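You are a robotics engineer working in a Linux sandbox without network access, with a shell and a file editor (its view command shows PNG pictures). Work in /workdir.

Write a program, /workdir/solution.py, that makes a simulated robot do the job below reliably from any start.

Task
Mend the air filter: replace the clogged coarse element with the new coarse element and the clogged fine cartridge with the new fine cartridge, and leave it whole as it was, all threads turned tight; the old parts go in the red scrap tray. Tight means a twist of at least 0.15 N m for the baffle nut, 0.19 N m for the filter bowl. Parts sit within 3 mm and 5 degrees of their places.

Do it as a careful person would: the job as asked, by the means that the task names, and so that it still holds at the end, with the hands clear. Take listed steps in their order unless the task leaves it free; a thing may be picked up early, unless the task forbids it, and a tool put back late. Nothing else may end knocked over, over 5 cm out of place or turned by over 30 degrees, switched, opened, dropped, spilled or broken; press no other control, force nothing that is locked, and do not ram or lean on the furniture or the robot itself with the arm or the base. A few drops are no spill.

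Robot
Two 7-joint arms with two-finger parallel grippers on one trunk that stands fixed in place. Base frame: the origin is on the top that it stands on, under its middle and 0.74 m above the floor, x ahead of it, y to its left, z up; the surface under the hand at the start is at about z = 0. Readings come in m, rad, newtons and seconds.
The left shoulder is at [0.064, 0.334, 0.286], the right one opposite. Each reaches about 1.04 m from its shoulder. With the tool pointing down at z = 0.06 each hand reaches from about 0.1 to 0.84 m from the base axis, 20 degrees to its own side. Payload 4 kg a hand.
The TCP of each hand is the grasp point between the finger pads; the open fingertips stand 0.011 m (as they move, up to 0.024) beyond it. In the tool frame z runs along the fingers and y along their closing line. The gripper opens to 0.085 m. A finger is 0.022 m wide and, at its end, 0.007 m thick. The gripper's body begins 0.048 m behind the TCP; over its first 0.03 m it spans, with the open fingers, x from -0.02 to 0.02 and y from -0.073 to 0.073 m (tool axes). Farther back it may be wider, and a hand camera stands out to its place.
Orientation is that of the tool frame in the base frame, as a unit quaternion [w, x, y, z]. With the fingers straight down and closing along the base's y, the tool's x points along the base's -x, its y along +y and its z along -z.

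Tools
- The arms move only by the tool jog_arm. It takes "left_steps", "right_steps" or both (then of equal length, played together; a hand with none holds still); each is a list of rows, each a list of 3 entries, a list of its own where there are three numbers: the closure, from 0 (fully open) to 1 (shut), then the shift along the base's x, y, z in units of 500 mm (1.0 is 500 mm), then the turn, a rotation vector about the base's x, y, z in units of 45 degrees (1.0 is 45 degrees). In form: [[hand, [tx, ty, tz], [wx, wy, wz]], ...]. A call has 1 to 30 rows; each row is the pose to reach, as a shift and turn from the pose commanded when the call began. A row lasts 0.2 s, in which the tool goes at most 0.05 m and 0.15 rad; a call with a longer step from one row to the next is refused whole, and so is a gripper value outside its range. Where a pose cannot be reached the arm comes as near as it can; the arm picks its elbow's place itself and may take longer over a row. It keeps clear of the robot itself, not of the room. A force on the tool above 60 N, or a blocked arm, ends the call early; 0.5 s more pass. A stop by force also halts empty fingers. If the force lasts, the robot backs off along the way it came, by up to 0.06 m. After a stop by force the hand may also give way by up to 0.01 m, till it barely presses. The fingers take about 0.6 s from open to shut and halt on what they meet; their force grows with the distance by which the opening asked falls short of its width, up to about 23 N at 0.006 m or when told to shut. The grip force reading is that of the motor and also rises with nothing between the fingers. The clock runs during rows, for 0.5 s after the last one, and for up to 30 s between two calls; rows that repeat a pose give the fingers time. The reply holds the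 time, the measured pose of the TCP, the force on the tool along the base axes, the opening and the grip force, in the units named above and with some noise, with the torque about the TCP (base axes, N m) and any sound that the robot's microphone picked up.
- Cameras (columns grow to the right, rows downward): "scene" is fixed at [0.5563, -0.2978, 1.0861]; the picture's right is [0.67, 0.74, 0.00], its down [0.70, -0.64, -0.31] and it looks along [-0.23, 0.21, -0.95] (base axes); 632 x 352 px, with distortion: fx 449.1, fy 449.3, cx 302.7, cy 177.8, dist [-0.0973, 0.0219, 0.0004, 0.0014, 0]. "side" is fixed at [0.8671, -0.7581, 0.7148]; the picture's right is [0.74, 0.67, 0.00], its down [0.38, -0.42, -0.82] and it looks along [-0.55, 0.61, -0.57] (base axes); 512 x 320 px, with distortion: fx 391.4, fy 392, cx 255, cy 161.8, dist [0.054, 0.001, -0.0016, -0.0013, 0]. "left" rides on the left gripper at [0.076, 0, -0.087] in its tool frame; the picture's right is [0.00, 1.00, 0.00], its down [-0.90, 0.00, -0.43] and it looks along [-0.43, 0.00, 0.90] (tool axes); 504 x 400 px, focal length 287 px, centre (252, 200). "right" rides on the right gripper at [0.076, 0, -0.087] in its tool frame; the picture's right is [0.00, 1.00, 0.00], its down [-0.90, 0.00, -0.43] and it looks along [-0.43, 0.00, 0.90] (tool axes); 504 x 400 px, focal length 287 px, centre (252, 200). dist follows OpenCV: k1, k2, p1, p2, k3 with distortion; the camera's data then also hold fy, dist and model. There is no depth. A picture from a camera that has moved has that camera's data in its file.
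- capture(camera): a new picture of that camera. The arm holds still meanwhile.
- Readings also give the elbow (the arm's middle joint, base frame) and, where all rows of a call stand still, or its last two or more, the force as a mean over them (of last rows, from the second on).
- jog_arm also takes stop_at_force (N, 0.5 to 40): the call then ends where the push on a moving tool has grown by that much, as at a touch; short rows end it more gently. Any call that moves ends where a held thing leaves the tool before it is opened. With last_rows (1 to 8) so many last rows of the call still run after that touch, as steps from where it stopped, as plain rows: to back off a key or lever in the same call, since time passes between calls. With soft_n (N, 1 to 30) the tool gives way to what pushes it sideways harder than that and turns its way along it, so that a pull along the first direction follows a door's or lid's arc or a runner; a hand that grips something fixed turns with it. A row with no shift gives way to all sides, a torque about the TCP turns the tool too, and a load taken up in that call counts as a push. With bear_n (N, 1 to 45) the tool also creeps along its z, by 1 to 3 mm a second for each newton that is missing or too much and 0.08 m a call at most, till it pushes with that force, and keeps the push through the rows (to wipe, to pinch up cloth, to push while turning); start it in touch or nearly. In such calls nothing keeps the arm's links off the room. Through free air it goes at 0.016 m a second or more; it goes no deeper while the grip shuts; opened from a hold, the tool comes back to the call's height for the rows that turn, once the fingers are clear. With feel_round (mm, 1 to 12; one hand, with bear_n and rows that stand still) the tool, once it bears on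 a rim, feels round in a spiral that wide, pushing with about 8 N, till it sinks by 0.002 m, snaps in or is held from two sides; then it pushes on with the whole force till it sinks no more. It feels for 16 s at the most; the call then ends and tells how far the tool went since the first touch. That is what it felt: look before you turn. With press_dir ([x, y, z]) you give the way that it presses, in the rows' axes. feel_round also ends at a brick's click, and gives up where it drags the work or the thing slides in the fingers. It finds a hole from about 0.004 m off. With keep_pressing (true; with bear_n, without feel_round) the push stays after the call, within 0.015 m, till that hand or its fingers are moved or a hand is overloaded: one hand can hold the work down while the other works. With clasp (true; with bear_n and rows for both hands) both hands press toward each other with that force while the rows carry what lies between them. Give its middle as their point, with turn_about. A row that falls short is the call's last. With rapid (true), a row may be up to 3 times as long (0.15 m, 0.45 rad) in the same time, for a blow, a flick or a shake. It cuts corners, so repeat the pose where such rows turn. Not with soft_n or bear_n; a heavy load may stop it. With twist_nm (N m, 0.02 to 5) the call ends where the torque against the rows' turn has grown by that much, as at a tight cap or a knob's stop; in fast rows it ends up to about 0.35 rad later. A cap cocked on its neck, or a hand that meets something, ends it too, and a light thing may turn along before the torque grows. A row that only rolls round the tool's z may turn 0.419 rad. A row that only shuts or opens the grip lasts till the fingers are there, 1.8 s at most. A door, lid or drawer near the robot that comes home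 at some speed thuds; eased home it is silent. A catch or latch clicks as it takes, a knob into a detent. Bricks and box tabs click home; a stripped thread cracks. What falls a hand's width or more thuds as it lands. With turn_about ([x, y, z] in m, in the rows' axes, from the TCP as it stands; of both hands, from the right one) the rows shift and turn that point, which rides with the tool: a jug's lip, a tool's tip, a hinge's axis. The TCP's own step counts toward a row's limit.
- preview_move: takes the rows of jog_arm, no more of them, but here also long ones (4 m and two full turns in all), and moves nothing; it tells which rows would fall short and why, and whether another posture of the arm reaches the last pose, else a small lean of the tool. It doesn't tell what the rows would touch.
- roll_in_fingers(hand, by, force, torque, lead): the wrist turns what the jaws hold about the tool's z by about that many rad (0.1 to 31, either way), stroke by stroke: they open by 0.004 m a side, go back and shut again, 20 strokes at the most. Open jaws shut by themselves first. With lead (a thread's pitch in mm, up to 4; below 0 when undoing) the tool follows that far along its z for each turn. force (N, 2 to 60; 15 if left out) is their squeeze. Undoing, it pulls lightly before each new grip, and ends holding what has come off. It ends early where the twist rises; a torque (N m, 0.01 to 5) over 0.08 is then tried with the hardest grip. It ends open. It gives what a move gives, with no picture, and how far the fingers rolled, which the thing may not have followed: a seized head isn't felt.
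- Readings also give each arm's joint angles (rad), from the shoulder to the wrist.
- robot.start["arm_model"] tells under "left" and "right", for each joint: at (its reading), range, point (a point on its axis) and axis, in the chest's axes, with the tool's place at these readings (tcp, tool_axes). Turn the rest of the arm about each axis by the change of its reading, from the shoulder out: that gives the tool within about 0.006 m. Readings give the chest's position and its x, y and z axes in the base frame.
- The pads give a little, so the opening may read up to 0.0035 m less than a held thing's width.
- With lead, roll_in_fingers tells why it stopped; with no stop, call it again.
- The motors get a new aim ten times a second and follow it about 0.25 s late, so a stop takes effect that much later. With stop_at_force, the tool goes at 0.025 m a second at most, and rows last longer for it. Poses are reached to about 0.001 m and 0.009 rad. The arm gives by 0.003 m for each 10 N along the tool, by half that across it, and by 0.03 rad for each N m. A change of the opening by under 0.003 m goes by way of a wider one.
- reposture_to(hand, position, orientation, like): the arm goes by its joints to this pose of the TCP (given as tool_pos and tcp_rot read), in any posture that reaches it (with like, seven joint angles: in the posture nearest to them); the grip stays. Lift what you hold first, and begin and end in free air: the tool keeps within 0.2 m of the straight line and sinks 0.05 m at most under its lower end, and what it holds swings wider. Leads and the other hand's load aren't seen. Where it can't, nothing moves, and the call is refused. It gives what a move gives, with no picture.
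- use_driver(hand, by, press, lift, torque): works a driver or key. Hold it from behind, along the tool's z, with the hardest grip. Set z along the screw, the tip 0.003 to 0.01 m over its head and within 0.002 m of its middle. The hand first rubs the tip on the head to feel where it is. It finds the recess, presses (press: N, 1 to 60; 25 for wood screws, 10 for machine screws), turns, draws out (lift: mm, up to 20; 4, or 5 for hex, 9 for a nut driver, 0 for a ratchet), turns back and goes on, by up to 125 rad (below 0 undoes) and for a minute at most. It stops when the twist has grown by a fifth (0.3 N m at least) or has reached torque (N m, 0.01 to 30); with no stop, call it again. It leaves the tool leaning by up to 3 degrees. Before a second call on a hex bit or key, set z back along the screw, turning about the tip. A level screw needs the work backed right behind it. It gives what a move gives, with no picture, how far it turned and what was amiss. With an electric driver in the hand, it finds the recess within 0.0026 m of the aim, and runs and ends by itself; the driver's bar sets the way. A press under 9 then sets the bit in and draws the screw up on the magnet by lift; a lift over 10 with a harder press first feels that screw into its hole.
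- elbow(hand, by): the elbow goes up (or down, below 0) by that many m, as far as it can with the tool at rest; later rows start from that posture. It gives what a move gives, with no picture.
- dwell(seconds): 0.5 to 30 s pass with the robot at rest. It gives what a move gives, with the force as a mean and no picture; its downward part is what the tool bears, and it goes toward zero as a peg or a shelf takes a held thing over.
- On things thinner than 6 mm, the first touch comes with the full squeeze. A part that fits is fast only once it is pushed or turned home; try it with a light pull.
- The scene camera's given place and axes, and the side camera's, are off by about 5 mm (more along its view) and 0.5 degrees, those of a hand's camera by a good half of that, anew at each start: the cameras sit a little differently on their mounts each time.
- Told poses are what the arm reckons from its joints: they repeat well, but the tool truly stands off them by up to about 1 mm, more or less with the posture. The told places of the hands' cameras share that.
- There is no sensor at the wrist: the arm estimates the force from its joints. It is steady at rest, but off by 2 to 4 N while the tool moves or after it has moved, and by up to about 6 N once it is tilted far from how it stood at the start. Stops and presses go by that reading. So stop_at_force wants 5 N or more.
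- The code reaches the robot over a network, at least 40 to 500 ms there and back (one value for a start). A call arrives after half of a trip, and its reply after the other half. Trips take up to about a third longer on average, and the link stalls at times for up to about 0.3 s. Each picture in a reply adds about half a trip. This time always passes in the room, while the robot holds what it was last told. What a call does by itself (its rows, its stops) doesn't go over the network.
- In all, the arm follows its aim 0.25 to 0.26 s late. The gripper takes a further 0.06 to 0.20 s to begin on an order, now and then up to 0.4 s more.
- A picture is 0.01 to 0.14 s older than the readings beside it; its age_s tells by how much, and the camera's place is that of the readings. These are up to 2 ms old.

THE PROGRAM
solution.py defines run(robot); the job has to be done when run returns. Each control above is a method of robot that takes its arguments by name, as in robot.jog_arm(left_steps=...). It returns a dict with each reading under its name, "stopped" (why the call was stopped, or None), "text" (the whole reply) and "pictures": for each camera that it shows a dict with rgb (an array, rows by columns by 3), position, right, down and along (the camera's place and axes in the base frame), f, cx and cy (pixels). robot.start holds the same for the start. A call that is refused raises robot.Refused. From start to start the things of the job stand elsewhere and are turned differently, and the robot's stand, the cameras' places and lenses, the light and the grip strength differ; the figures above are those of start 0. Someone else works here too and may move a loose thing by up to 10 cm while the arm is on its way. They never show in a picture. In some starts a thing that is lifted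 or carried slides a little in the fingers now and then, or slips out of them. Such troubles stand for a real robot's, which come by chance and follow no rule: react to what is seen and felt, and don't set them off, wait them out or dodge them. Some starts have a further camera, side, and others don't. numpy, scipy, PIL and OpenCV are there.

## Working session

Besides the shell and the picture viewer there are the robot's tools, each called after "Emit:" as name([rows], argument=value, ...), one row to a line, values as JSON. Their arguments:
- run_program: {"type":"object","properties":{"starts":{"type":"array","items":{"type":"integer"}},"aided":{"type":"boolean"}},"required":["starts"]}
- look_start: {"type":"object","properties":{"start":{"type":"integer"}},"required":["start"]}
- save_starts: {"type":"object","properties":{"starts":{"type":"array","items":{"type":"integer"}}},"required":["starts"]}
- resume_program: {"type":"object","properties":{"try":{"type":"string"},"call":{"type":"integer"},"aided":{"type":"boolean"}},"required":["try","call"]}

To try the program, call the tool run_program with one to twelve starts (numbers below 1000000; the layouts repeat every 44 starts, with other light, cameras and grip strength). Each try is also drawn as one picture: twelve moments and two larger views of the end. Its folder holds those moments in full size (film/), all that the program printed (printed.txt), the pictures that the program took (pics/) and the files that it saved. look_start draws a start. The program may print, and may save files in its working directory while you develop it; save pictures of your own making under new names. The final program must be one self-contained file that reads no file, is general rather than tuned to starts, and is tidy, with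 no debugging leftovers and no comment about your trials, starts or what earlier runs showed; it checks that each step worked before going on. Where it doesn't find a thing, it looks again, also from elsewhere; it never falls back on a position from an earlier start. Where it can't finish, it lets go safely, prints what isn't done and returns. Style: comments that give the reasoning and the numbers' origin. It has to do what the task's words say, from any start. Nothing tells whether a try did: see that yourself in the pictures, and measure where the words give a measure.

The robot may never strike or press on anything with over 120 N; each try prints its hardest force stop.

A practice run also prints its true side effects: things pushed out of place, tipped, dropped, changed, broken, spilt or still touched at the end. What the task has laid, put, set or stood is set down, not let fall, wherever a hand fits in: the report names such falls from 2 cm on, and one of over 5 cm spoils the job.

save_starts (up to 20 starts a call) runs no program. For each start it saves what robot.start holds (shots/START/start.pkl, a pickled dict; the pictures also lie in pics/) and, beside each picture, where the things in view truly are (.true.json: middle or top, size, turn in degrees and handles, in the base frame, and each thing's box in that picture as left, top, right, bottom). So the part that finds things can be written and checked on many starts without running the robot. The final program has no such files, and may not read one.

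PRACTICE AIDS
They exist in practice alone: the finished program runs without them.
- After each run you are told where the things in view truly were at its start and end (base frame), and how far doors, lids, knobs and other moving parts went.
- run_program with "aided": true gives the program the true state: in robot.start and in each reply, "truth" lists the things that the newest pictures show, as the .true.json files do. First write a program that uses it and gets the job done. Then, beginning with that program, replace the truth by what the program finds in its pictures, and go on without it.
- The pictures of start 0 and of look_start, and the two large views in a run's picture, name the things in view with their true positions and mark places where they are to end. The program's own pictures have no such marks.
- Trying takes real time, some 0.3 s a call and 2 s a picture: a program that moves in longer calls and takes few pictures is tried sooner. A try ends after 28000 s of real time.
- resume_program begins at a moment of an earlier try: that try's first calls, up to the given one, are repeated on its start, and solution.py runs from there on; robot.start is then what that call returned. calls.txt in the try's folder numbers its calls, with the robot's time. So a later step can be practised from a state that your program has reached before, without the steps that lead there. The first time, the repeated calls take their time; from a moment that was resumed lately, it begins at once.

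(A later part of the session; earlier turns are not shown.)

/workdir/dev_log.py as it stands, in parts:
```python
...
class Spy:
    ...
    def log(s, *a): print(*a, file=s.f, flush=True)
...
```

View /workdir/runs/021_start0/film.png

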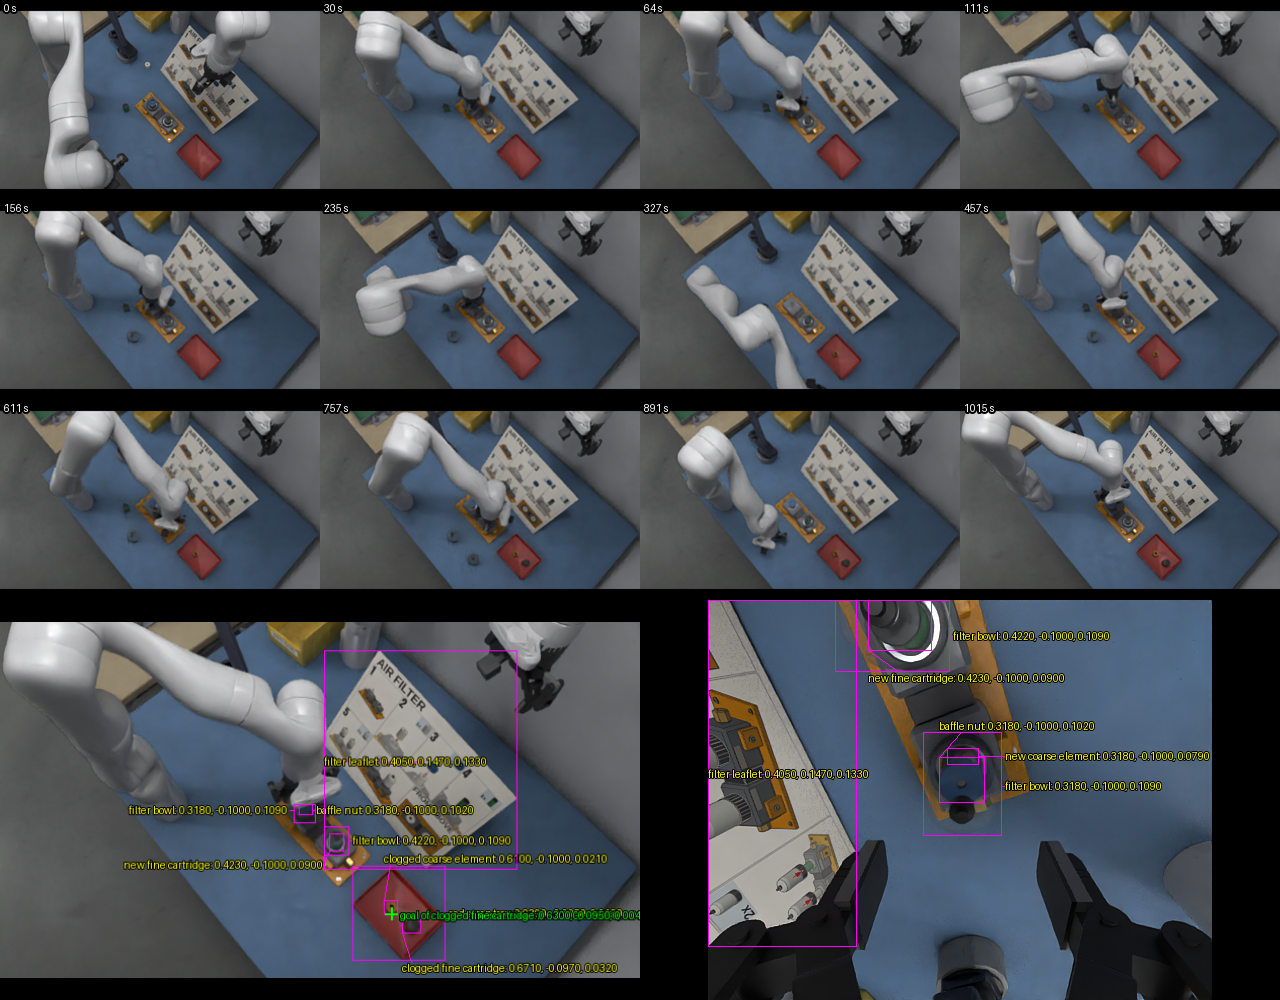

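```bash
cd /workdir; cat > sh.sh <<'EOF'
#!/bin/bash
# sh.sh dir from to : short log
awk -v a=$2 -v b=$3 '{ if ($1 ~ /^[0-9]+$/) n=$1; if (n>=a && n<=b) print }' $1/log.txt | sed -e 's/stopped in row \([0-9]*\) ([a-z]* hand): /r\1 /; s/the force on the tool changed.*/TOUCH/; s/<fit / /; s/<remove / /; s/drive<go<travel/go/' | cut -c1-${4:-200}
EOF
chmod +x sh.sh; ./sh.sh runs/021_start0 123 225 230
```

```text
123  343.6 glide<go r p(0.6193 -0.2815 0.1101) y-2.75 tl0.000 o0.0499 F(0 1 0) T0.00 q3 0.02 q7 0.32 n1
124  344.8 glide<descend<grasp<fetch r p(0.6194 -0.2815 0.1100) y-2.74 tl0.000 o0.0499 F(1 2 0) T0.07 q3 0.02 q7 0.33 n1
125  348.7 probe<descend<grasp<fetch r p(0.6190 -0.2822 0.0395) y-2.74 tl0.002 o0.0499 F(-0 0 1) T0.27 q3 0.01 q7 0.33 n2
126  349.9 glide<descend<grasp<fetch r p(0.6190 -0.2822 0.0397) y-2.75 tl0.000 o0.0499 F(-0 1 1) T0.18 q3 0.02 q7 0.32 n1
127  351.6 shut<grasp<fetch r p(0.6190 -0.2822 0.0395) y-2.75 tl0.000 o0.0256 F(-1 2 1) T0.08 q3 0.02 q7 0.32 n1
128  355.7 grasp<fetch r p(0.6195 -0.2824 0.0403) y1.96 tl0.002 o0.0256 F(-1 0 1) T0.06 q3 0.84 q7 -0.70 n8
129  357.1 glide<grasp<fetch r p(0.6196 -0.2823 0.1105) y1.96 tl0.002 o0.0256 F(0 0 -1) T0.11 q3 0.88 q7 -0.76 n2
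130  358.8 go<insert r:repo p(0.6184 -0.2821 0.1708) y1.96 tl0.002 o0.0256 F(-0 1 -1) T-0.05 q3 0.91 q7 -0.81
131  362.6 go<insert r:repo p(0.3179 -0.1000 0.2544) y-2.75 tl0.004 o0.0256 F(1 1 -0) T-0.15 q3 0.00 q7 -0.34
132  364.8 go<insert r:repo p(0.3182 -0.1004 0.1636) y-2.75 tl0.004 o0.0256 F(-0 0 -0) T0.15 q3 -0.01 q7 -0.34
133  366.0 glide<go r p(0.3180 -0.1002 0.1644) y-2.75 tl0.008 o0.0256 F(1 -0 -1) T-0.09 q3 -0.01 q7 -0.33 n1
134  367.2 glide<insert r p(0.3176 -0.1002 0.1640) y-2.74 tl0.007 o0.0256 F(1 0 -1) T-0.05 q3 -0.01 q7 -0.33 n1
135  368.5 glide<insert r p(0.3177 -0.1002 0.1639) y-2.75 tl0.003 o0.0256 F(1 1 0) T0.13 q3 -0.01 q7 -0.34 n1
136  372.3 probe<lower<insert r p(0.3176 -0.1006 0.1023) y-2.75 tl0.003 o0.0256 F(0 1 2) T0.10 q3 -0.01 q7 -0.35 n2 STOP r2 TOUCH
137  374.7 press r p(0.3177 -0.1005 0.1023) y-2.75 tl0.004 o0.0256 F(-2 -1 16) T0.19 q3 -0.01 q7 -0.34 n6
138  375.9 press r p(0.3177 -0.1005 0.1023) y-2.75 tl0.004 o0.0256 F(-0 0 6) T0.21 q3 -0.01 q7 -0.35 n1
139  377.9 open<let_go r p(0.3178 -0.1005 0.1022) y-2.75 tl0.003 o0.0435 F(1 1 0) T0.10 q3 -0.01 q7 -0.35 n1
140  379.4 glide<let_go r p(0.3176 -0.1003 0.1631) y-2.75 tl0.006 o0.0435 F(-1 -0 0) T-0.07 q3 -0.02 q7 -0.34 n2
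STEP fit ['baffle nut']
141  381.2 open<approach<fetch r p(0.3177 -0.1003 0.1626) y-2.75 tl0.003 o0.0547 F(-0 0 0) T-0.17 q3 -0.02 q7 -0.34 n1
142  386.2 go<approach r p(0.5010 -0.2590 0.0971) y2.35 tl0.008 o0.0547 F(0 1 -0) T-0.01 q3 0.28 q7 -0.74 n16
143  386.2 look<fetch capture {'camera': 'right'}
   SPOT baffle nut True [ 0.499  -0.2604  0.0065] [0. 0. 1.] err [-1.  -0.4 -0.5]
144  389.5 go<approach r p(0.4991 -0.2614 0.0952) y2.16 tl0.004 o0.0547 F(0 1 1) T0.03 q3 0.33 q7 -0.89 n2
145  390.8 glide<descend<grasp<fetch r p(0.4984 -0.2597 0.0969) y2.16 tl0.004 o0.0547 F(-0 0 0) T-0.16 q3 0.33 q7 -0.90 n1
146  394.7 probe<descend<grasp<fetch r p(0.4983 -0.2606 0.0265) y2.16 tl0.004 o0.0547 F(-0 1 1) T0.10 q3 0.27 q7 -0.84 n2
147  395.9 glide<descend<grasp<fetch r p(0.4992 -0.2614 0.0266) y2.16 tl0.004 o0.0547 F(-0 1 0) T0.17 q3 0.27 q7 -0.84 n1
148  397.2 glide<descend<grasp<fetch r p(0.4989 -0.2597 0.0264) y2.16 tl0.004 o0.0547 F(0 0 0) T0.08 q3 0.27 q7 -0.84 n1
149  398.5 glide<descend<grasp<fetch r p(0.4993 -0.2606 0.0263) y2.16 tl0.006 o0.0547 F(-0 0 1) T-0.03 q3 0.27 q7 -0.84 n1
150  400.1 shut<grasp<fetch r p(0.4990 -0.2607 0.0261) y2.15 tl0.006 o0.0301 F(-0 0 1) T0.02 q3 0.27 q7 -0.85 n1
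151  404.0 grasp<fetch r p(0.4994 -0.2604 0.0260) y-2.56 tl0.003 o0.0301 F(-0 1 -0) T-0.01 q3 -0.14 q7 0.27 n8
152  405.4 glide<grasp<fetch r p(0.4988 -0.2603 0.0965) y-2.56 tl0.004 o0.0301 F(1 1 -2) T0.08 q3 -0.18 q7 0.29 n2
153  410.5 go<insert r p(0.3178 -0.1003 0.1537) y-0.98 tl0.000 o0.0301 F(0 1 2) T0.02 q3 -0.65 q7 1.11 n20
154  411.7 glide<insert r p(0.3178 -0.1006 0.1537) y-0.98 tl0.002 o0.0301 F(0 2 2) T0.07 q3 -0.65 q7 1.11 n1
155  414.1 probe<lower<insert r p(0.3180 -0.1000 0.1277) y-0.98 tl0.002 o0.0301 F(1 1 1) T0.02 q3 -0.61 q7 1.06 n1 STOP r1 TOUCH
156  419.6 start_thread r p(0.3184 -0.1006 0.1270) y2.55 tl0.002 o0.0301 F(-2 2 3) T0.11 q3 0.11 q7 -1.24 n22
157  421.0 start_thread r p(0.3184 -0.1006 0.1270) y2.55 tl0.003 o0.0301 F(-0 4 -6) T0.03 q3 0.11 q7 -1.24 n2
158  422.2 start_thread r p(0.3184 -0.1006 0.1270) y2.55 tl0.003 o0.0301 F(-1 3 1) T0.04 q3 0.11 q7 -1.24 n1
159  424.1 open<screw_home r p(0.3187 -0.1008 0.1270) y2.55 tl0.004 o0.0413 F(1 0 -0) T0.21 q3 0.11 q7 -1.24 n1
160  425.3 glide<screw_home r p(0.3187 -0.1008 0.1281) y2.55 tl0.003 o0.0413 F(1 0 -1) T0.16 q3 0.11 q7 -1.24 n1
161  426.5 glide<screw_home r p(0.3182 -0.1000 0.1283) y2.55 tl0.003 o0.0413 F(1 0 -1) T0.03 q3 0.11 q7 -1.24 n1
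162  430.7 screw_home r p(0.3181 -0.1000 0.1281) y-0.98 tl0.004 o0.0307 F(1 2 -0) T0.15 q3 -1.44 q7 0.39 n10
163  433.7 screw_home r p(0.3184 -0.1006 0.1274) y2.55 tl0.008 o0.0304 F(0 1 0) T0.01 q3 0.55 q7 -0.99 n7
164  438.7 screw_home r p(0.3184 -0.1004 0.1278) y-0.98 tl0.004 o0.0307 F(1 -0 1) T0.16 q3 -1.45 q7 0.40 n11
165  441.6 screw_home r p(0.3180 -0.1003 0.1271) y2.55 tl0.006 o0.0307 F(-0 -2 1) T0.05 q3 0.56 q7 -0.99 n7
166  446.2 screw_home r p(0.3182 -0.1002 0.1279) y-0.98 tl0.000 o0.0307 F(-0 -1 2) T-0.02 q3 -1.45 q7 0.40 n11
167  449.2 screw_home r p(0.3182 -0.1006 0.1271) y2.56 tl0.006 o0.0307 F(1 -0 -0) T0.16 q3 0.56 q7 -0.98 n7
168  453.7 screw_home r p(0.3179 -0.1001 0.1269) y-0.98 tl0.006 o0.0301 F(2 1 0) T0.15 q3 -1.44 q7 0.39 n11
169  456.6 screw_home r p(0.3185 -0.1006 0.1265) y2.54 tl0.006 o0.0301 F(4 -0 0) T0.17 q3 0.56 q7 -0.98 n7
170  461.3 screw_home r p(0.3178 -0.0998 0.1263) y-0.98 tl0.006 o0.0307 F(2 0 0) T0.14 q3 -1.44 q7 0.40 n11
171  464.2 screw_home r p(0.3184 -0.1006 0.1258) y2.55 tl0.006 o0.0304 F(3 -0 0) T0.01 q3 0.56 q7 -0.98 n7
172  469.0 screw_home r p(0.3182 -0.1002 0.1265) y-0.98 tl0.006 o0.0307 F(2 1 1) T0.05 q3 -1.44 q7 0.39 n11
173  471.8 screw_home r p(0.3180 -0.1005 0.1256) y2.55 tl0.010 o0.0307 F(1 2 0) T0.03 q3 0.56 q7 -0.98 n7
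174  476.8 screw_home r p(0.3183 -0.1005 0.1253) y-0.97 tl0.004 o0.0307 F(0 -1 1) T0.04 q3 -1.44 q7 0.40 n11
175  479.6 screw_home r p(0.3180 -0.1003 0.1248) y2.56 tl0.006 o0.0307 F(0 0 -0) T0.19 q3 0.56 q7 -0.97 n7
176  484.1 screw_home r p(0.3178 -0.1001 0.1254) y-0.98 tl0.006 o0.0301 F(1 1 1) T0.12 q3 -1.44 q7 0.40 n11
177  487.2 screw_home r p(0.3178 -0.1005 0.1249) y2.55 tl0.004 o0.0301 F(3 -0 -2) T0.07 q3 0.56 q7 -0.98 n7
178  491.9 screw_home r p(0.3177 -0.1001 0.1250) y-0.98 tl0.004 o0.0307 F(2 1 0) T-0.15 q3 -1.44 q7 0.39 n11
179  496.5 screw_home r p(0.3183 -0.1003 0.1238) y2.56 tl0.007 o0.0304 F(-2 0 -1) T0.06 q3 0.56 q7 -0.98 n7
180  501.4 screw_home r p(0.3182 -0.1002 0.1255) y-0.98 tl0.006 o0.0307 F(2 3 -1) T0.04 q3 -1.44 q7 0.40 n11
181  504.3 screw_home r p(0.3185 -0.1007 0.1243) y2.55 tl0.006 o0.0307 F(3 -1 0) T-0.03 q3 0.56 q7 -0.97 n7
182  509.8 screw_home r p(0.3182 -0.1001 0.1251) y-0.98 tl0.002 o0.0307 F(0 -0 3) T0.09 q3 -1.44 q7 0.39 n11
183  512.7 screw_home r p(0.3182 -0.1007 0.1237) y2.55 tl0.008 o0.0307 F(0 -3 1) T-0.03 q3 0.56 q7 -0.96 n7
184  517.6 screw_home r p(0.3180 -0.1003 0.1234) y-0.97 tl0.007 o0.0304 F(-1 -0 0) T-0.06 q3 -1.44 q7 0.39 n11
185  521.6 screw_home r p(0.3182 -0.1006 0.1222) y2.55 tl0.003 o0.0304 F(4 -1 0) T0.05 q3 0.56 q7 -0.97 n7
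186  526.3 screw_home r p(0.3176 -0.0996 0.1228) y-0.98 tl0.004 o0.0304 F(1 -1 1) T-0.03 q3 -1.43 q7 0.39 n11
187  529.8 screw_home r p(0.3191 -0.1004 0.1218) y-3.12 tl0.006 o0.0301 F(0 2 -2) T-0.11 q3 0.11 q7 -0.63 n7 STOP r6 the torque grew by the amount asked; th
188  531.4 open<tighten<screw_home r p(0.3191 -0.1004 0.1218) y-3.12 tl0.006 o0.0413 F(0 1 -1) T0.00 q3 0.11 q7 -0.63 n1
189  533.8 glide<tighten<screw_home r p(0.3181 -0.1006 0.1228) y-2.35 tl0.004 o0.0413 F(-1 0 0) T-0.08 q3 -0.10 q7 0.01 n7
190  549.2 tighten<screw_home r:roll p(0.3177 -0.1004 0.1227) y-2.78 tl0.004 o0.0464 F(-0 -0 -1) T-0.15 q3 0.01 q7 -0.36 STOP the twist at the wrist rose to the torque asked for
191  550.6 open<tighten<screw_home r p(0.3177 -0.1004 0.1227) y-2.78 tl0.004 o0.0413 F(-0 -0 -0) T-0.15 q3 0.01 q7 -0.36 n1
192  552.1 open<let_go r p(0.3177 -0.1004 0.1227) y-2.78 tl0.004 o0.0493 F(-0 -0 -0) T-0.16 q3 0.01 q7 -0.36 n1
193  553.4 glide<let_go r p(0.3173 -0.1007 0.1541) y-2.78 tl0.004 o0.0493 F(-0 0 0) T-0.04 q3 0.01 q7 -0.36 n1
STEP remove ["fine filter's bowl"]
194  554.9 open<approach<take_off r p(0.3174 -0.1004 0.1532) y-2.78 tl0.004 o0.0664 F(-0 -0 1) T0.05 q3 0.01 q7 -0.36 n1
195  559.0 go<approach r p(0.4203 -0.0984 0.2058) y2.15 tl0.002 o0.0664 F(0 0 -0) T0.04 q3 0.30 q7 -1.42 n15
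196  560.2 glide<descend<take_off r p(0.4196 -0.0991 0.2059) y2.17 tl0.002 o0.0664 F(0 0 -0) T0.02 q3 0.30 q7 -1.41 n1
197  564.8 probe<descend<take_off r p(0.4195 -0.0988 0.1157) y2.17 tl0.002 o0.0664 F(0 1 1) T0.23 q3 0.27 q7 -1.36 n3
198  566.1 glide<descend<take_off r p(0.4194 -0.0988 0.1161) y2.16 tl0.007 o0.0664 F(1 0 -0) T-0.01 q3 0.27 q7 -1.38 n1
199  570.2 glide<feel_axis<take_off r p(0.4203 -0.0985 0.1155) y-2.54 tl0.002 o0.0664 F(0 0 1) T0.00 q3 -0.17 q7 -0.08 n15
200  572.2 shut<feel_axis<take_off r p(0.4214 -0.1005 0.1166) y-2.55 tl0.004 o0.0488 F(-0 -4 3) T0.02 q3 -0.16 q7 -0.09 n1
201  574.7 open<feel_axis<take_off r p(0.4214 -0.1006 0.1165) y-2.55 tl0.003 o0.0608 F(-1 -0 0) T0.01 q3 -0.16 q7 -0.09 n1
202  579.0 glide<feel_axis<take_off r p(0.4184 -0.0970 0.1150) y2.16 tl0.004 o0.0608 F(-1 0 1) T0.02 q3 0.27 q7 -1.38 n15
203  580.2 glide<feel_axis<take_off r p(0.4207 -0.0986 0.1163) y2.16 tl0.004 o0.0608 F(-1 0 0) T-0.07 q3 0.27 q7 -1.37 n1
204  581.5 glide<feel_axis<take_off r p(0.4199 -0.0988 0.1155) y2.16 tl0.003 o0.0608 F(0 0 0) T0.03 q3 0.27 q7 -1.37 n1
205  583.6 shut<feel_axis<take_off r p(0.4206 -0.0983 0.1170) y2.16 tl0.002 o0.0483 F(2 2 2) T0.00 q3 0.27 q7 -1.37 n1
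206  585.6 open<feel_axis<take_off r p(0.4196 -0.0988 0.1158) y2.16 tl0.000 o0.0605 F(-1 1 0) T-0.05 q3 0.27 q7 -1.37 n1
207  589.7 glide<feel_axis<take_off r p(0.4221 -0.1007 0.1165) y-2.56 tl0.004 o0.0605 F(-1 0 1) T0.01 q3 -0.16 q7 -0.09 n15
208  591.9 shut<feel_axis<take_off r p(0.4220 -0.1004 0.1165) y-2.56 tl0.004 o0.0488 F(-1 -0 1) T-0.01 q3 -0.16 q7 -0.09 n1
209  593.3 open<feel_axis<take_off r p(0.4220 -0.1004 0.1164) y-2.56 tl0.004 o0.0608 F(-0 -0 1) T0.08 q3 -0.16 q7 -0.09 n1
210  597.3 glide<feel_axis<take_off r p(0.4217 -0.0997 0.1155) y2.16 tl0.004 o0.0608 F(-1 0 1) T0.04 q3 0.27 q7 -1.36 n15
211  599.2 shut<feel_axis<take_off r p(0.4217 -0.0999 0.1156) y2.17 tl0.004 o0.0483 F(-2 1 1) T0.03 q3 0.26 q7 -1.36 n1
212  600.8 open<feel_axis<take_off r p(0.4216 -0.0999 0.1155) y2.17 tl0.004 o0.0605 F(-1 1 1) T-0.03 q3 0.26 q7 -1.36 n1
213  602.0 glide<feel_axis<take_off r p(0.4225 -0.1007 0.1167) y2.16 tl0.006 o0.0605 F(-1 1 1) T0.07 q3 0.27 q7 -1.36 n1
214  603.3 glide<feel_axis<take_off r p(0.4222 -0.1002 0.1152) y2.16 tl0.006 o0.0605 F(-2 1 2) T0.09 q3 0.27 q7 -1.37 n1
215  604.6 glide<feel_axis<take_off r p(0.4219 -0.1001 0.1164) y2.17 tl0.006 o0.0605 F(-1 2 1) T0.03 q3 0.27 q7 -1.37 n1
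216  606.1 glide<unscrew<take_off r p(0.4217 -0.1014 0.1158) y2.17 tl0.006 o0.0605 F(-0 1 2) T0.20 q3 0.26 q7 -1.35 n1
217  607.3 glide<unscrew<take_off r p(0.4218 -0.0996 0.1157) y2.16 tl0.004 o0.0605 F(0 -0 -0) T0.08 q3 0.27 q7 -1.36 n1
218  608.6 glide<unscrew<take_off r p(0.4226 -0.1004 0.1160) y2.16 tl0.004 o0.0605 F(-0 0 -0) T0.00 q3 0.27 q7 -1.36 n1
219  610.8 shut<unscrew<take_off r p(0.4221 -0.1007 0.1168) y2.16 tl0.004 o0.0483 F(0 -1 -0) T0.00 q3 0.27 q7 -1.37 n1
220  614.4 unscrew<take_off r p(0.4217 -0.0988 0.1179) y-1.37 tl0.003 o0.0480 F(1 5 -6) T-0.04 q3 -1.28 q7 0.32 n9
221  621.3 unscrew<take_off r p(0.4220 -0.1005 0.1186) y-1.37 tl0.006 o0.0483 F(-1 1 -5) T0.12 q3 -1.25 q7 0.35 n21
222  628.1 unscrew<take_off r p(0.4220 -0.1001 0.1198) y-1.37 tl0.006 o0.0488 F(-1 4 -7) T-0.04 q3 -1.22 q7 0.37 n21
223  634.8 unscrew<take_off r p(0.4223 -0.1009 0.1204) y-1.37 tl0.004 o0.0488 F(-1 2 -6) T0.04 q3 -1.20 q7 0.38 n21
224  641.5 unscrew<take_off r p(0.4221 -0.1005 0.1228) y-1.37 tl0.011 o0.0488 F(-1 1 -0) T0.07 q3 -1.17 q7 0.42 n21
225  645.9 probe<take_off r p(0.4213 -0.1003 0.2071) y-1.37 tl0.011 o0.0488 F(0 -1 0) T-0.22 q3 -1.28 q7 0.52 n3
```

```bash
cd /workdir; ./sh.sh runs/021_start0 226 400 170 | grep -v "^... *[0-9.]* glide" ; grep -v ^Both mock1.txt | tail -12 | cut -c1-200; cat runs/017*/printed.txt | tail -3; grep -l "" runs/*start105*/printed.txt
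```

```text
226  647.6 go<set_down r:repo p(0.4210 -0.1006 0.2367) y-1.37 tl0.011 o0.0488 F(-1 0 -2) T-0.16 q3 -1.28 q7 0.58
227  652.1 go<set_down r:repo p(0.4999 -0.2598 0.1785) y-2.74 tl0.008 o0.0488 F(-1 1 -0) T0.08 q3 -0.01 q7 0.24
228  653.9 go<set_down r:repo p(0.4996 -0.2595 0.1185) y-2.74 tl0.008 o0.0488 F(-1 0 0) T0.22 q3 -0.02 q7 0.23
231  658.5 probe<lower<set_down<put_aside r p(0.4996 -0.2601 0.0549) y-2.75 tl0.004 o0.0488 F(-1 -0 1) T0.28 q3 -0.01 q7 0.22 n1 STOP r1 TOUCH
232  659.9 open<let_go<set_down<put_aside r p(0.4997 -0.2600 0.0548) y-2.75 tl0.004 o0.0653 F(-0 0 0) T0.26 q3 -0.01 q7 0.22 n1
STEP scrap ['clogged cartridge']
234  663.1 open<approach<take_off<scrap r p(0.4996 -0.2595 0.1186) y-2.75 tl0.004 o0.0461 F(0 1 0) T0.01 q3 -0.01 q7 0.22 n1
235  665.3 go<approach r p(0.4222 -0.1000 0.1794) y-2.35 tl0.002 o0.0461 F(0 1 -0) T-0.13 q3 -0.15 q7 0.15 n6
237  670.5 probe<descend<take_off<scrap r p(0.4221 -0.1011 0.1051) y-2.36 tl0.002 o0.0461 F(0 1 1) T0.27 q3 -0.14 q7 0.12 n2
241  676.2 shut<take_off<scrap r p(0.4220 -0.1012 0.1064) y-2.36 tl0.002 o0.0272 F(-1 1 0) T0.02 q3 -0.14 q7 0.12 n1
242  680.1 probe<take_off<scrap r p(0.4223 -0.1008 0.1792) y-2.36 tl0.002 o0.0272 F(-1 1 -0) T-0.04 q3 -0.16 q7 0.14 n2
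243  682.9 go<scrap r p(0.6687 -0.1004 0.1027) y-3.14 tl0.006 o0.0272 F(-0 2 0) T0.09 q3 0.07 q7 -0.33 n8
244  682.9 look<scrap capture {'camera': 'right'}
245  685.1 go<set_down r p(0.6689 -0.0980 0.1024) y3.14 tl0.008 o0.0272 F(0 1 0) T0.21 q3 0.07 q7 -0.34 n1
247  688.6 probe<lower<set_down<scrap r p(0.6706 -0.0971 0.0485) y-3.14 tl0.004 o0.0272 F(-1 2 2) T0.08 q3 0.06 q7 -0.33 n1 STOP r1 TOUCH
248  690.0 open<let_go<set_down<scrap r p(0.6705 -0.0972 0.0484) y-3.14 tl0.004 o0.0445 F(-1 1 1) T0.03 q3 0.06 q7 -0.33 n1
STEP fit ['new cartridge']
250  693.4 open<approach<fetch r p(0.6702 -0.0972 0.1025) y-3.14 tl0.004 o0.0504 F(-1 1 1) T-0.08 q3 0.06 q7 -0.33 n1
251  698.1 go<approach r p(0.2295 -0.1899 0.1130) y-1.57 tl0.304 o0.0504 F(-1 1 1) T0.08 q3 -0.30 q7 0.27 n18
252  698.1 look<fetch capture {'camera': 'right'}
   SPOT new cartridge True [ 0.2327 -0.1961  0.0275] [0. 0. 1.] err [ 0.7 -1.1 -0.5]
253  700.5 go<approach r p(0.2331 -0.1910 0.1131) y-1.57 tl0.295 o0.0504 F(-1 0 -1) T0.10 q3 -0.30 q7 0.30 n1
255  705.6 probe<descend<grasp<fetch r p(0.2323 -0.1911 0.0428) y-1.56 tl0.304 o0.0504 F(-0 -0 1) T0.20 q3 -0.19 q7 0.10 n2
257  708.5 shut<grasp<fetch r p(0.2324 -0.1911 0.0428) y-1.57 tl0.302 o0.0275 F(-0 1 1) T0.23 q3 -0.19 q7 0.09 n1
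259  714.4 go<set_down r p(0.6450 -0.2779 0.1080) y-2.75 tl0.298 o0.0275 F(-1 1 -0) T0.14 q3 0.01 q7 0.26 n14
261  717.9 probe<lower<set_down<fetch r p(0.6459 -0.2784 0.0428) y-2.75 tl0.298 o0.0275 F(-1 2 1) T0.26 q3 0.01 q7 0.25 n1 STOP r1 TOUCH
262  719.3 open<let_go<set_down<fetch r p(0.6444 -0.2783 0.0427) y-2.75 tl0.296 o0.0445 F(-0 2 -0) T0.17 q3 0.01 q7 0.25 n1
264  722.2 open<approach<fetch r p(0.6438 -0.2783 0.1083) y-2.75 tl0.301 o0.0525 F(0 3 0) T0.22 q3 0.01 q7 0.26 n1
265  724.7 go<approach r p(0.6409 -0.2805 0.1136) y-2.16 tl0.003 o0.0525 F(1 1 -0) T0.05 q3 -0.17 q7 0.80 n7
266  724.7 look<fetch capture {'camera': 'right'}
   SPOT new cartridge True [ 0.6421 -0.2808  0.0275] [0. 0. 1.] err [ 0.1 -1.8 -0.5]
267  727.0 go<approach r p(0.6423 -0.2816 0.1137) y-1.96 tl0.006 o0.0525 F(0 -0 -1) T0.03 q3 -0.22 q7 0.97 n2
270  733.6 probe<descend<grasp<fetch r p(0.6427 -0.2808 0.0445) y-1.96 tl0.002 o0.0525 F(-0 -0 0) T0.18 q3 -0.21 q7 0.96 n2
274  739.0 shut<grasp<fetch r p(0.6422 -0.2799 0.0434) y-1.96 tl0.006 o0.0275 F(-2 -0 1) T0.03 q3 -0.21 q7 0.96 n1
275  742.7 grasp<fetch r p(0.6420 -0.2798 0.0440) y2.75 tl0.004 o0.0275 F(-0 1 -1) T0.04 q3 0.90 q7 0.08 n8
277  747.9 go<insert r:repo p(0.4220 -0.1011 0.1786) y-2.55 tl0.006 o0.0275 F(-0 0 -2) T0.05 q3 -0.00 q7 0.03
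282  757.2 probe<lower<insert r p(0.4226 -0.1008 0.1062) y-2.56 tl0.008 o0.0275 F(-1 1 2) T0.10 q3 -0.01 q7 0.02 n3 STOP r3 TOUCH
283  759.5 press r p(0.4229 -0.1006 0.1061) y-2.56 tl0.006 o0.0275 F(-3 -1 13) T0.01 q3 -0.01 q7 0.02 n6
284  760.7 press r p(0.4230 -0.1005 0.1061) y-2.55 tl0.006 o0.0275 F(-2 1 5) T-0.03 q3 -0.01 q7 0.02 n1
285  762.7 open<let_go r p(0.4229 -0.1005 0.1061) y-2.56 tl0.008 o0.0456 F(-0 2 1) T-0.02 q3 -0.01 q7 0.02 n1
STEP fit ["fine filter's bowl"]
287  766.1 open<approach<fetch r p(0.4220 -0.1000 0.1770) y-2.56 tl0.008 o0.0728 F(0 0 1) T-0.08 q3 -0.01 q7 0.02 n1
288  769.6 go<approach r p(0.4998 -0.2603 0.1428) y2.55 tl0.012 o0.0728 F(-2 1 0) T0.14 q3 0.30 q7 -0.56 n12
289  769.6 look<fetch capture {'camera': 'right'}
   SPOT fine filter's bowl True [ 0.4387 -0.2548  0.047 ] [0. 0. 1.] err None
290  772.2 go<approach r p(0.4382 -0.2547 0.1429) y2.75 tl0.004 o0.0728 F(-0 -0 0) T0.04 q3 0.26 q7 -0.45 n2
291  772.2 look<fetch capture {'camera': 'right'}
   SPOT fine filter's bowl True [ 0.4387 -0.2548  0.047 ] [0. 0. 1.] err None
292  774.4 go<approach r p(0.4386 -0.2549 0.1426) y2.74 tl0.004 o0.0728 F(-0 -0 0) T-0.01 q3 0.26 q7 -0.45 n1
294  780.3 probe<descend<grasp<fetch r p(0.4393 -0.2549 0.0533) y2.76 tl0.006 o0.0728 F(0 2 -0) T0.22 q3 0.19 q7 -0.37 n3
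298  786.3 shut<grasp<fetch r p(0.4387 -0.2545 0.0548) y2.75 tl0.004 o0.0488 F(-2 2 -0) T-0.02 q3 0.20 q7 -0.38 n1
299  790.3 grasp<fetch r p(0.4387 -0.2545 0.0550) y-2.54 tl0.006 o0.0480 F(0 2 0) T0.01 q3 -0.09 q7 0.32 n7
300  794.6 grasp<fetch r p(0.4388 -0.2546 0.0550) y2.75 tl0.000 o0.0488 F(-0 1 -0) T0.06 q3 0.19 q7 -0.38 n7
301  798.5 grasp<fetch r p(0.4384 -0.2544 0.0549) y-2.55 tl0.004 o0.0480 F(-1 1 1) T0.06 q3 -0.09 q7 0.31 n7
303  804.3 go<insert r p(0.4223 -0.0998 0.2051) y-1.18 tl0.004 o0.0480 F(-1 -0 -1) T0.00 q3 -0.46 q7 1.19 n15
307  812.9 probe<lower<insert r p(0.4220 -0.1005 0.1209) y-1.18 tl0.003 o0.0480 F(-1 2 1) T0.23 q3 -0.42 q7 1.12 n3 STOP r3 TOUCH
308  818.3 start_thread r p(0.4220 -0.1003 0.1201) y2.35 tl0.003 o0.0480 F(-3 -2 3) T0.38 q3 0.32 q7 -1.14 n22
309  819.7 start_thread r p(0.4220 -0.1003 0.1201) y2.35 tl0.004 o0.0480 F(-1 3 -8) T0.28 q3 0.32 q7 -1.14 n2
310  821.0 start_thread r p(0.4220 -0.1003 0.1201) y2.35 tl0.003 o0.0480 F(-4 0 -2) T0.23 q3 0.32 q7 -1.14 n1
311  822.4 open<screw_home r p(0.4226 -0.1001 0.1205) y2.35 tl0.004 o0.0592 F(0 1 -1) T0.16 q3 0.32 q7 -1.14 n1
313  828.6 screw_home r p(0.4223 -0.1007 0.1195) y-1.18 tl0.004 o0.0480 F(-1 1 -0) T0.16 q3 -1.25 q7 0.54 n10
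314  831.5 screw_home r p(0.4217 -0.1004 0.1186) y2.36 tl0.004 o0.0480 F(-1 -1 -0) T0.00 q3 0.78 q7 -0.83 n7
315  836.6 screw_home r p(0.4220 -0.1004 0.1185) y-1.17 tl0.003 o0.0483 F(-0 0 0) T0.11 q3 -1.25 q7 0.54 n11
316  839.5 screw_home r p(0.4221 -0.1005 0.1176) y2.35 tl0.004 o0.0483 F(-1 -1 -0) T0.00 q3 0.78 q7 -0.82 n7
317  844.6 screw_home r p(0.4220 -0.1001 0.1179) y-1.17 tl0.000 o0.0488 F(0 1 0) T0.08 q3 -1.25 q7 0.54 n11
318  848.1 screw_home r p(0.4222 -0.1006 0.1168) y2.36 tl0.006 o0.0488 F(0 -0 -0) T0.08 q3 0.78 q7 -0.81 n7
319  853.3 screw_home r p(0.4221 -0.1002 0.1169) y-1.17 tl0.003 o0.0488 F(-0 0 -1) T0.07 q3 -1.24 q7 0.54 n11
320  855.5 screw_home r p(0.4218 -0.1006 0.1163) y-2.66 tl0.006 o0.0488 F(-1 1 1) T-0.24 q3 -0.20 q7 -0.20 n7 STOP r5 the torque grew by the amount asked; th
321  857.0 open<tighten<screw_home r p(0.4226 -0.0998 0.1162) y-2.64 tl0.006 o0.0589 F(-0 2 0) T0.06 q3 -0.20 q7 -0.19 n1
323  872.0 tighten<screw_home r:roll p(0.4228 -0.1005 0.1164) y-2.70 tl0.004 o0.0733 F(-0 1 0) T0.09 q3 -0.18 q7 -0.24 STOP the twist at the wrist rose to the torque aske
324  873.5 open<tighten<screw_home r p(0.4229 -0.1005 0.1164) y-2.70 tl0.004 o0.0592 F(0 1 0) T0.13 q3 -0.18 q7 -0.24 n1
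325  874.9 open<let_go r p(0.4228 -0.1005 0.1164) y-2.70 tl0.004 o0.0672 F(0 1 0) T0.07 q3 -0.18 q7 -0.24 n1
STEP fit ["coarse filter's bowl"]
327  878.1 open<approach<fetch r p(0.4225 -0.0998 0.2065) y-2.70 tl0.004 o0.0733 F(0 1 -0) T0.12 q3 -0.21 q7 -0.21 n1
328  882.5 go<approach r p(0.3609 -0.2607 0.1438) y2.56 tl0.003 o0.0733 F(-1 1 0) T0.12 q3 0.06 q7 -0.78 n12
329  882.5 look<fetch capture {'camera': 'right'}
   SPOT coarse filter's bowl True [ 0.3575 -0.2606  0.047 ] [0. 0. 1.] err None
330  885.4 go<approach r p(0.3577 -0.2600 0.1426) y2.16 tl0.003 o0.0733 F(-1 1 0) T0.17 q3 0.14 q7 -1.15 n4
332  891.3 probe<descend<grasp<fetch r p(0.3568 -0.2614 0.0541) y2.16 tl0.002 o0.0728 F(-1 1 -1) T0.18 q3 0.09 q7 -1.07 n3
334  895.5 shut<grasp<fetch r p(0.3569 -0.2608 0.0543) y2.16 tl0.006 o0.0488 F(-0 0 0) T0.17 q3 0.10 q7 -1.09 n1
335  899.6 grasp<fetch r p(0.3570 -0.2605 0.0545) y-2.56 tl0.008 o0.0480 F(-1 2 0) T0.16 q3 -0.29 q7 -0.06 n8
337  904.8 go<insert r:repo p(0.3177 -0.1002 0.2066) y-2.16 tl0.003 o0.0477 F(-0 0 -1) T-0.08 q3 -0.03 q7 0.25
341  913.3 probe<lower<insert r p(0.3183 -0.0998 0.1266) y-2.16 tl0.002 o0.0477 F(-1 2 1) T0.04 q3 -0.04 q7 0.24 n3 STOP r3 TOUCH
342  914.8 probe<lower<insert r p(0.3183 -0.0998 0.1266) y-2.16 tl0.002 o0.0477 F(-1 0 1) T0.01 q3 -0.04 q7 0.24 n1 STOP r1 TOUCH
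343  932.6 press<insert r p(0.3184 -0.0998 0.1262) y-2.19 tl0.004 o0.0477 F(-2 6 8) T0.06 q3 -0.05 q7 0.21 n6
344  933.9 press<insert r p(0.3184 -0.0998 0.1262) y-2.19 tl0.004 o0.0477 F(-0 8 1) T0.09 q3 -0.05 q7 0.21 n1
345  939.3 start_thread r p(0.3185 -0.1011 0.1257) y2.14 tl0.007 o0.0477 F(-2 7 3) T0.06 q3 0.44 q7 -1.45 n22
346  940.9 start_thread r p(0.3185 -0.1011 0.1257) y2.14 tl0.010 o0.0477 F(-0 9 -6) T0.03 q3 0.44 q7 -1.45 n2
347  942.2 start_thread r p(0.3185 -0.1011 0.1257) y2.14 tl0.010 o0.0477 F(-2 8 -2) T0.02 q3 0.44 q7 -1.45 n1
348  944.5 open<screw_home r p(0.3185 -0.1011 0.1257) y2.14 tl0.010 o0.0592 F(-2 -0 -0) T0.06 q3 0.44 q7 -1.45 n1
351  951.3 screw_home r p(0.3182 -0.1002 0.1194) y-2.16 tl0.004 o0.0488 F(-1 1 0) T-0.02 q3 -1.04 q7 -0.49 n8
352  953.7 screw_home r p(0.3181 -0.1005 0.1187) y2.15 tl0.002 o0.0488 F(-0 1 0) T0.09 q3 0.43 q7 -1.44 n5
353  958.4 screw_home r p(0.3178 -0.1005 0.1192) y-2.16 tl0.002 o0.0483 F(-1 -0 -0) T0.07 q3 -1.04 q7 -0.49 n9
354  960.8 screw_home r p(0.3178 -0.1000 0.1185) y2.15 tl0.004 o0.0483 F(-2 1 1) T0.04 q3 0.44 q7 -1.43 n5
355  965.5 screw_home r p(0.3184 -0.1000 0.1180) y-2.16 tl0.004 o0.0483 F(-1 2 -0) T0.03 q3 -1.04 q7 -0.49 n9
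356  968.4 screw_home r p(0.3182 -0.1008 0.1175) y2.16 tl0.004 o0.0483 F(-0 0 -0) T0.08 q3 0.44 q7 -1.42 n5
357  972.9 screw_home r p(0.3180 -0.1001 0.1180) y-2.16 tl0.002 o0.0488 F(-0 0 -1) T0.14 q3 -1.04 q7 -0.50 n9
358  975.3 screw_home r p(0.3182 -0.1008 0.1172) y2.16 tl0.004 o0.0488 F(-0 1 2) T-0.09 q3 0.44 q7 -1.42 n5
359  980.2 screw_home r p(0.3180 -0.1006 0.1171) y-2.16 tl0.006 o0.0480 F(0 1 0) T0.01 q3 -1.04 q7 -0.49 n9
360  982.5 screw_home r p(0.3179 -0.1002 0.1164) y2.16 tl0.006 o0.0480 F(-2 -1 -1) T0.02 q3 0.43 q7 -1.42 n5
361  987.2 screw_home r p(0.3183 -0.0999 0.1165) y-2.16 tl0.004 o0.0488 F(-1 1 1) T0.06 q3 -1.04 q7 -0.50 n9
362  988.9 screw_home r p(0.3173 -0.1007 0.1164) y-2.76 tl0.003 o0.0480 F(-5 3 1) T-0.25 q3 -0.60 q7 -0.74 n5 STOP r3 the torque grew by the amount asked; th
363  990.4 open<tighten<screw_home r p(0.3186 -0.1006 0.1161) y-2.75 tl0.003 o0.0592 F(-2 2 0) T0.00 q3 -0.60 q7 -0.74 n1
367 1009.7 tighten<screw_home r:roll p(0.3168 -0.1001 0.1166) y2.79 tl0.003 o0.0720 F(-1 1 -0) T0.01 q3 -0.38 q7 -1.32 STOP the twist at the wrist rose to the torque aske
368 1011.1 open<tighten<screw_home r p(0.3168 -0.1001 0.1166) y2.79 tl0.003 o0.0592 F(-1 1 -0) T-0.01 q3 -0.38 q7 -1.32 n1
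369 1012.6 open<let_go r p(0.3168 -0.1001 0.1166) y2.79 tl0.003 o0.0672 F(-1 1 -0) T0.04 q3 -0.38 q7 -1.32 n1
STEP recover []
RECOVER
== 23 t 735 calls 291 cpu 82 q3 1.12 rep 16 ['right', 'right'] [ 0. -7. -1.] (True, 'bench', 'bench', True, 1, [[-0.6, -0.33], [0.6, 0.53]]) 
== 24 t 709 calls 282 cpu 5 q3 0.74 rep 16 ['right', 'right'] [16.  8. -0.] (True, 'bench', 'bench', True, 1, [[-0.6, -0.32], [0.6, 0.54]]) 
== 25 t 752 calls 305 cpu 7 q3 1.22 rep 16 ['right', 'right'] [ 5.  0. -1.] (True, 'bench', 'bench', True, 1, [[-0.6, -0.33], [0.6, 0.54]]) 
== 26 t 747 calls 305 cpu 7 q3 1.15 rep 15 ['right', 'right'] [ 5.  0. -1.] (True, 'bench', 'bench', True, 1, [[-0.59, -0.32], [0.6, 0.54]]) 
== 27 t 716 calls 283 cpu 27 q3 1.66 rep 11 ['right', 'right'] [ 7.  8. -0.] (True, 'bench', 'bench', True, 1, [[-0.6, -0.31], [0.59, 0.53]]) 
== 28 t 679 calls 270 cpu 28 q3 1.86 rep 8 ['right', 'right'] [7. 5. 0.] (True, 'bench', 'bench', True, 0, [[-0.6, -0.31], [0.59, 0.53]]) 
== 29 t 739 calls 301 cpu 8 q3 1.07 rep 11 ['right', 'right'] [-1. -6. -2.] (True, 'bench', 'bench', True, 1, [[-0.6, -0.32], [0.6, 0.54]]) 
== 30 t 735 calls 303 cpu 32 q3 0.85 rep 13 ['left', 'left'] [-1.  5.  0.] (True, 'bench', 'bench', True, 1, [[-0.6, -0.32], [0.6, 0.53]]) 
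== 31 t 720 calls 292 cpu 86 q3 1.05 rep 14 ['right', 'right'] [ 0. -2. -1.] (True, 'bench', 'bench', True, 1, [[-0.6, -0.32], [0.59, 0.53]]) 
== 32 t 673 calls 272 cpu 6 q3 0.82 rep 9 ['left', 'left'] [-0.  6. -0.] (True, 'bench', 'bench', True, 2, [[-0.56, -0.32], [0.6, 0.54]]) 
== 33 t 758 calls 306 cpu 123 q3 1.19 rep 15 ['right', 'right'] [ 3. -4. -1.] (True, 'bench', 'bench', True, 1, [[-0.6, -0.32], [0.6, 0.53]]) 
== 34 t 697 calls 273 cpu 107 q3 1.26 rep 13 ['right', 'right'] [-0.  3.  1.] (True, 'bench', 'bench', True, 1, [[-0.59, -0.32], [0.59, 0.52]]) 
tq 1 t 882.3 p [0.318, -0.1001, 0.1271] yaw 2.90 F [-0.3, 0.8, -0.4] T [0.05, 0.11, -0.11] open 0.0464 0.1 j7 -0.946 stop  ['fingers rolled: 2.007', 'strokes: 2']
      None
[(-86.0, 0.102)]
runs/020_start105/printed.txt
```

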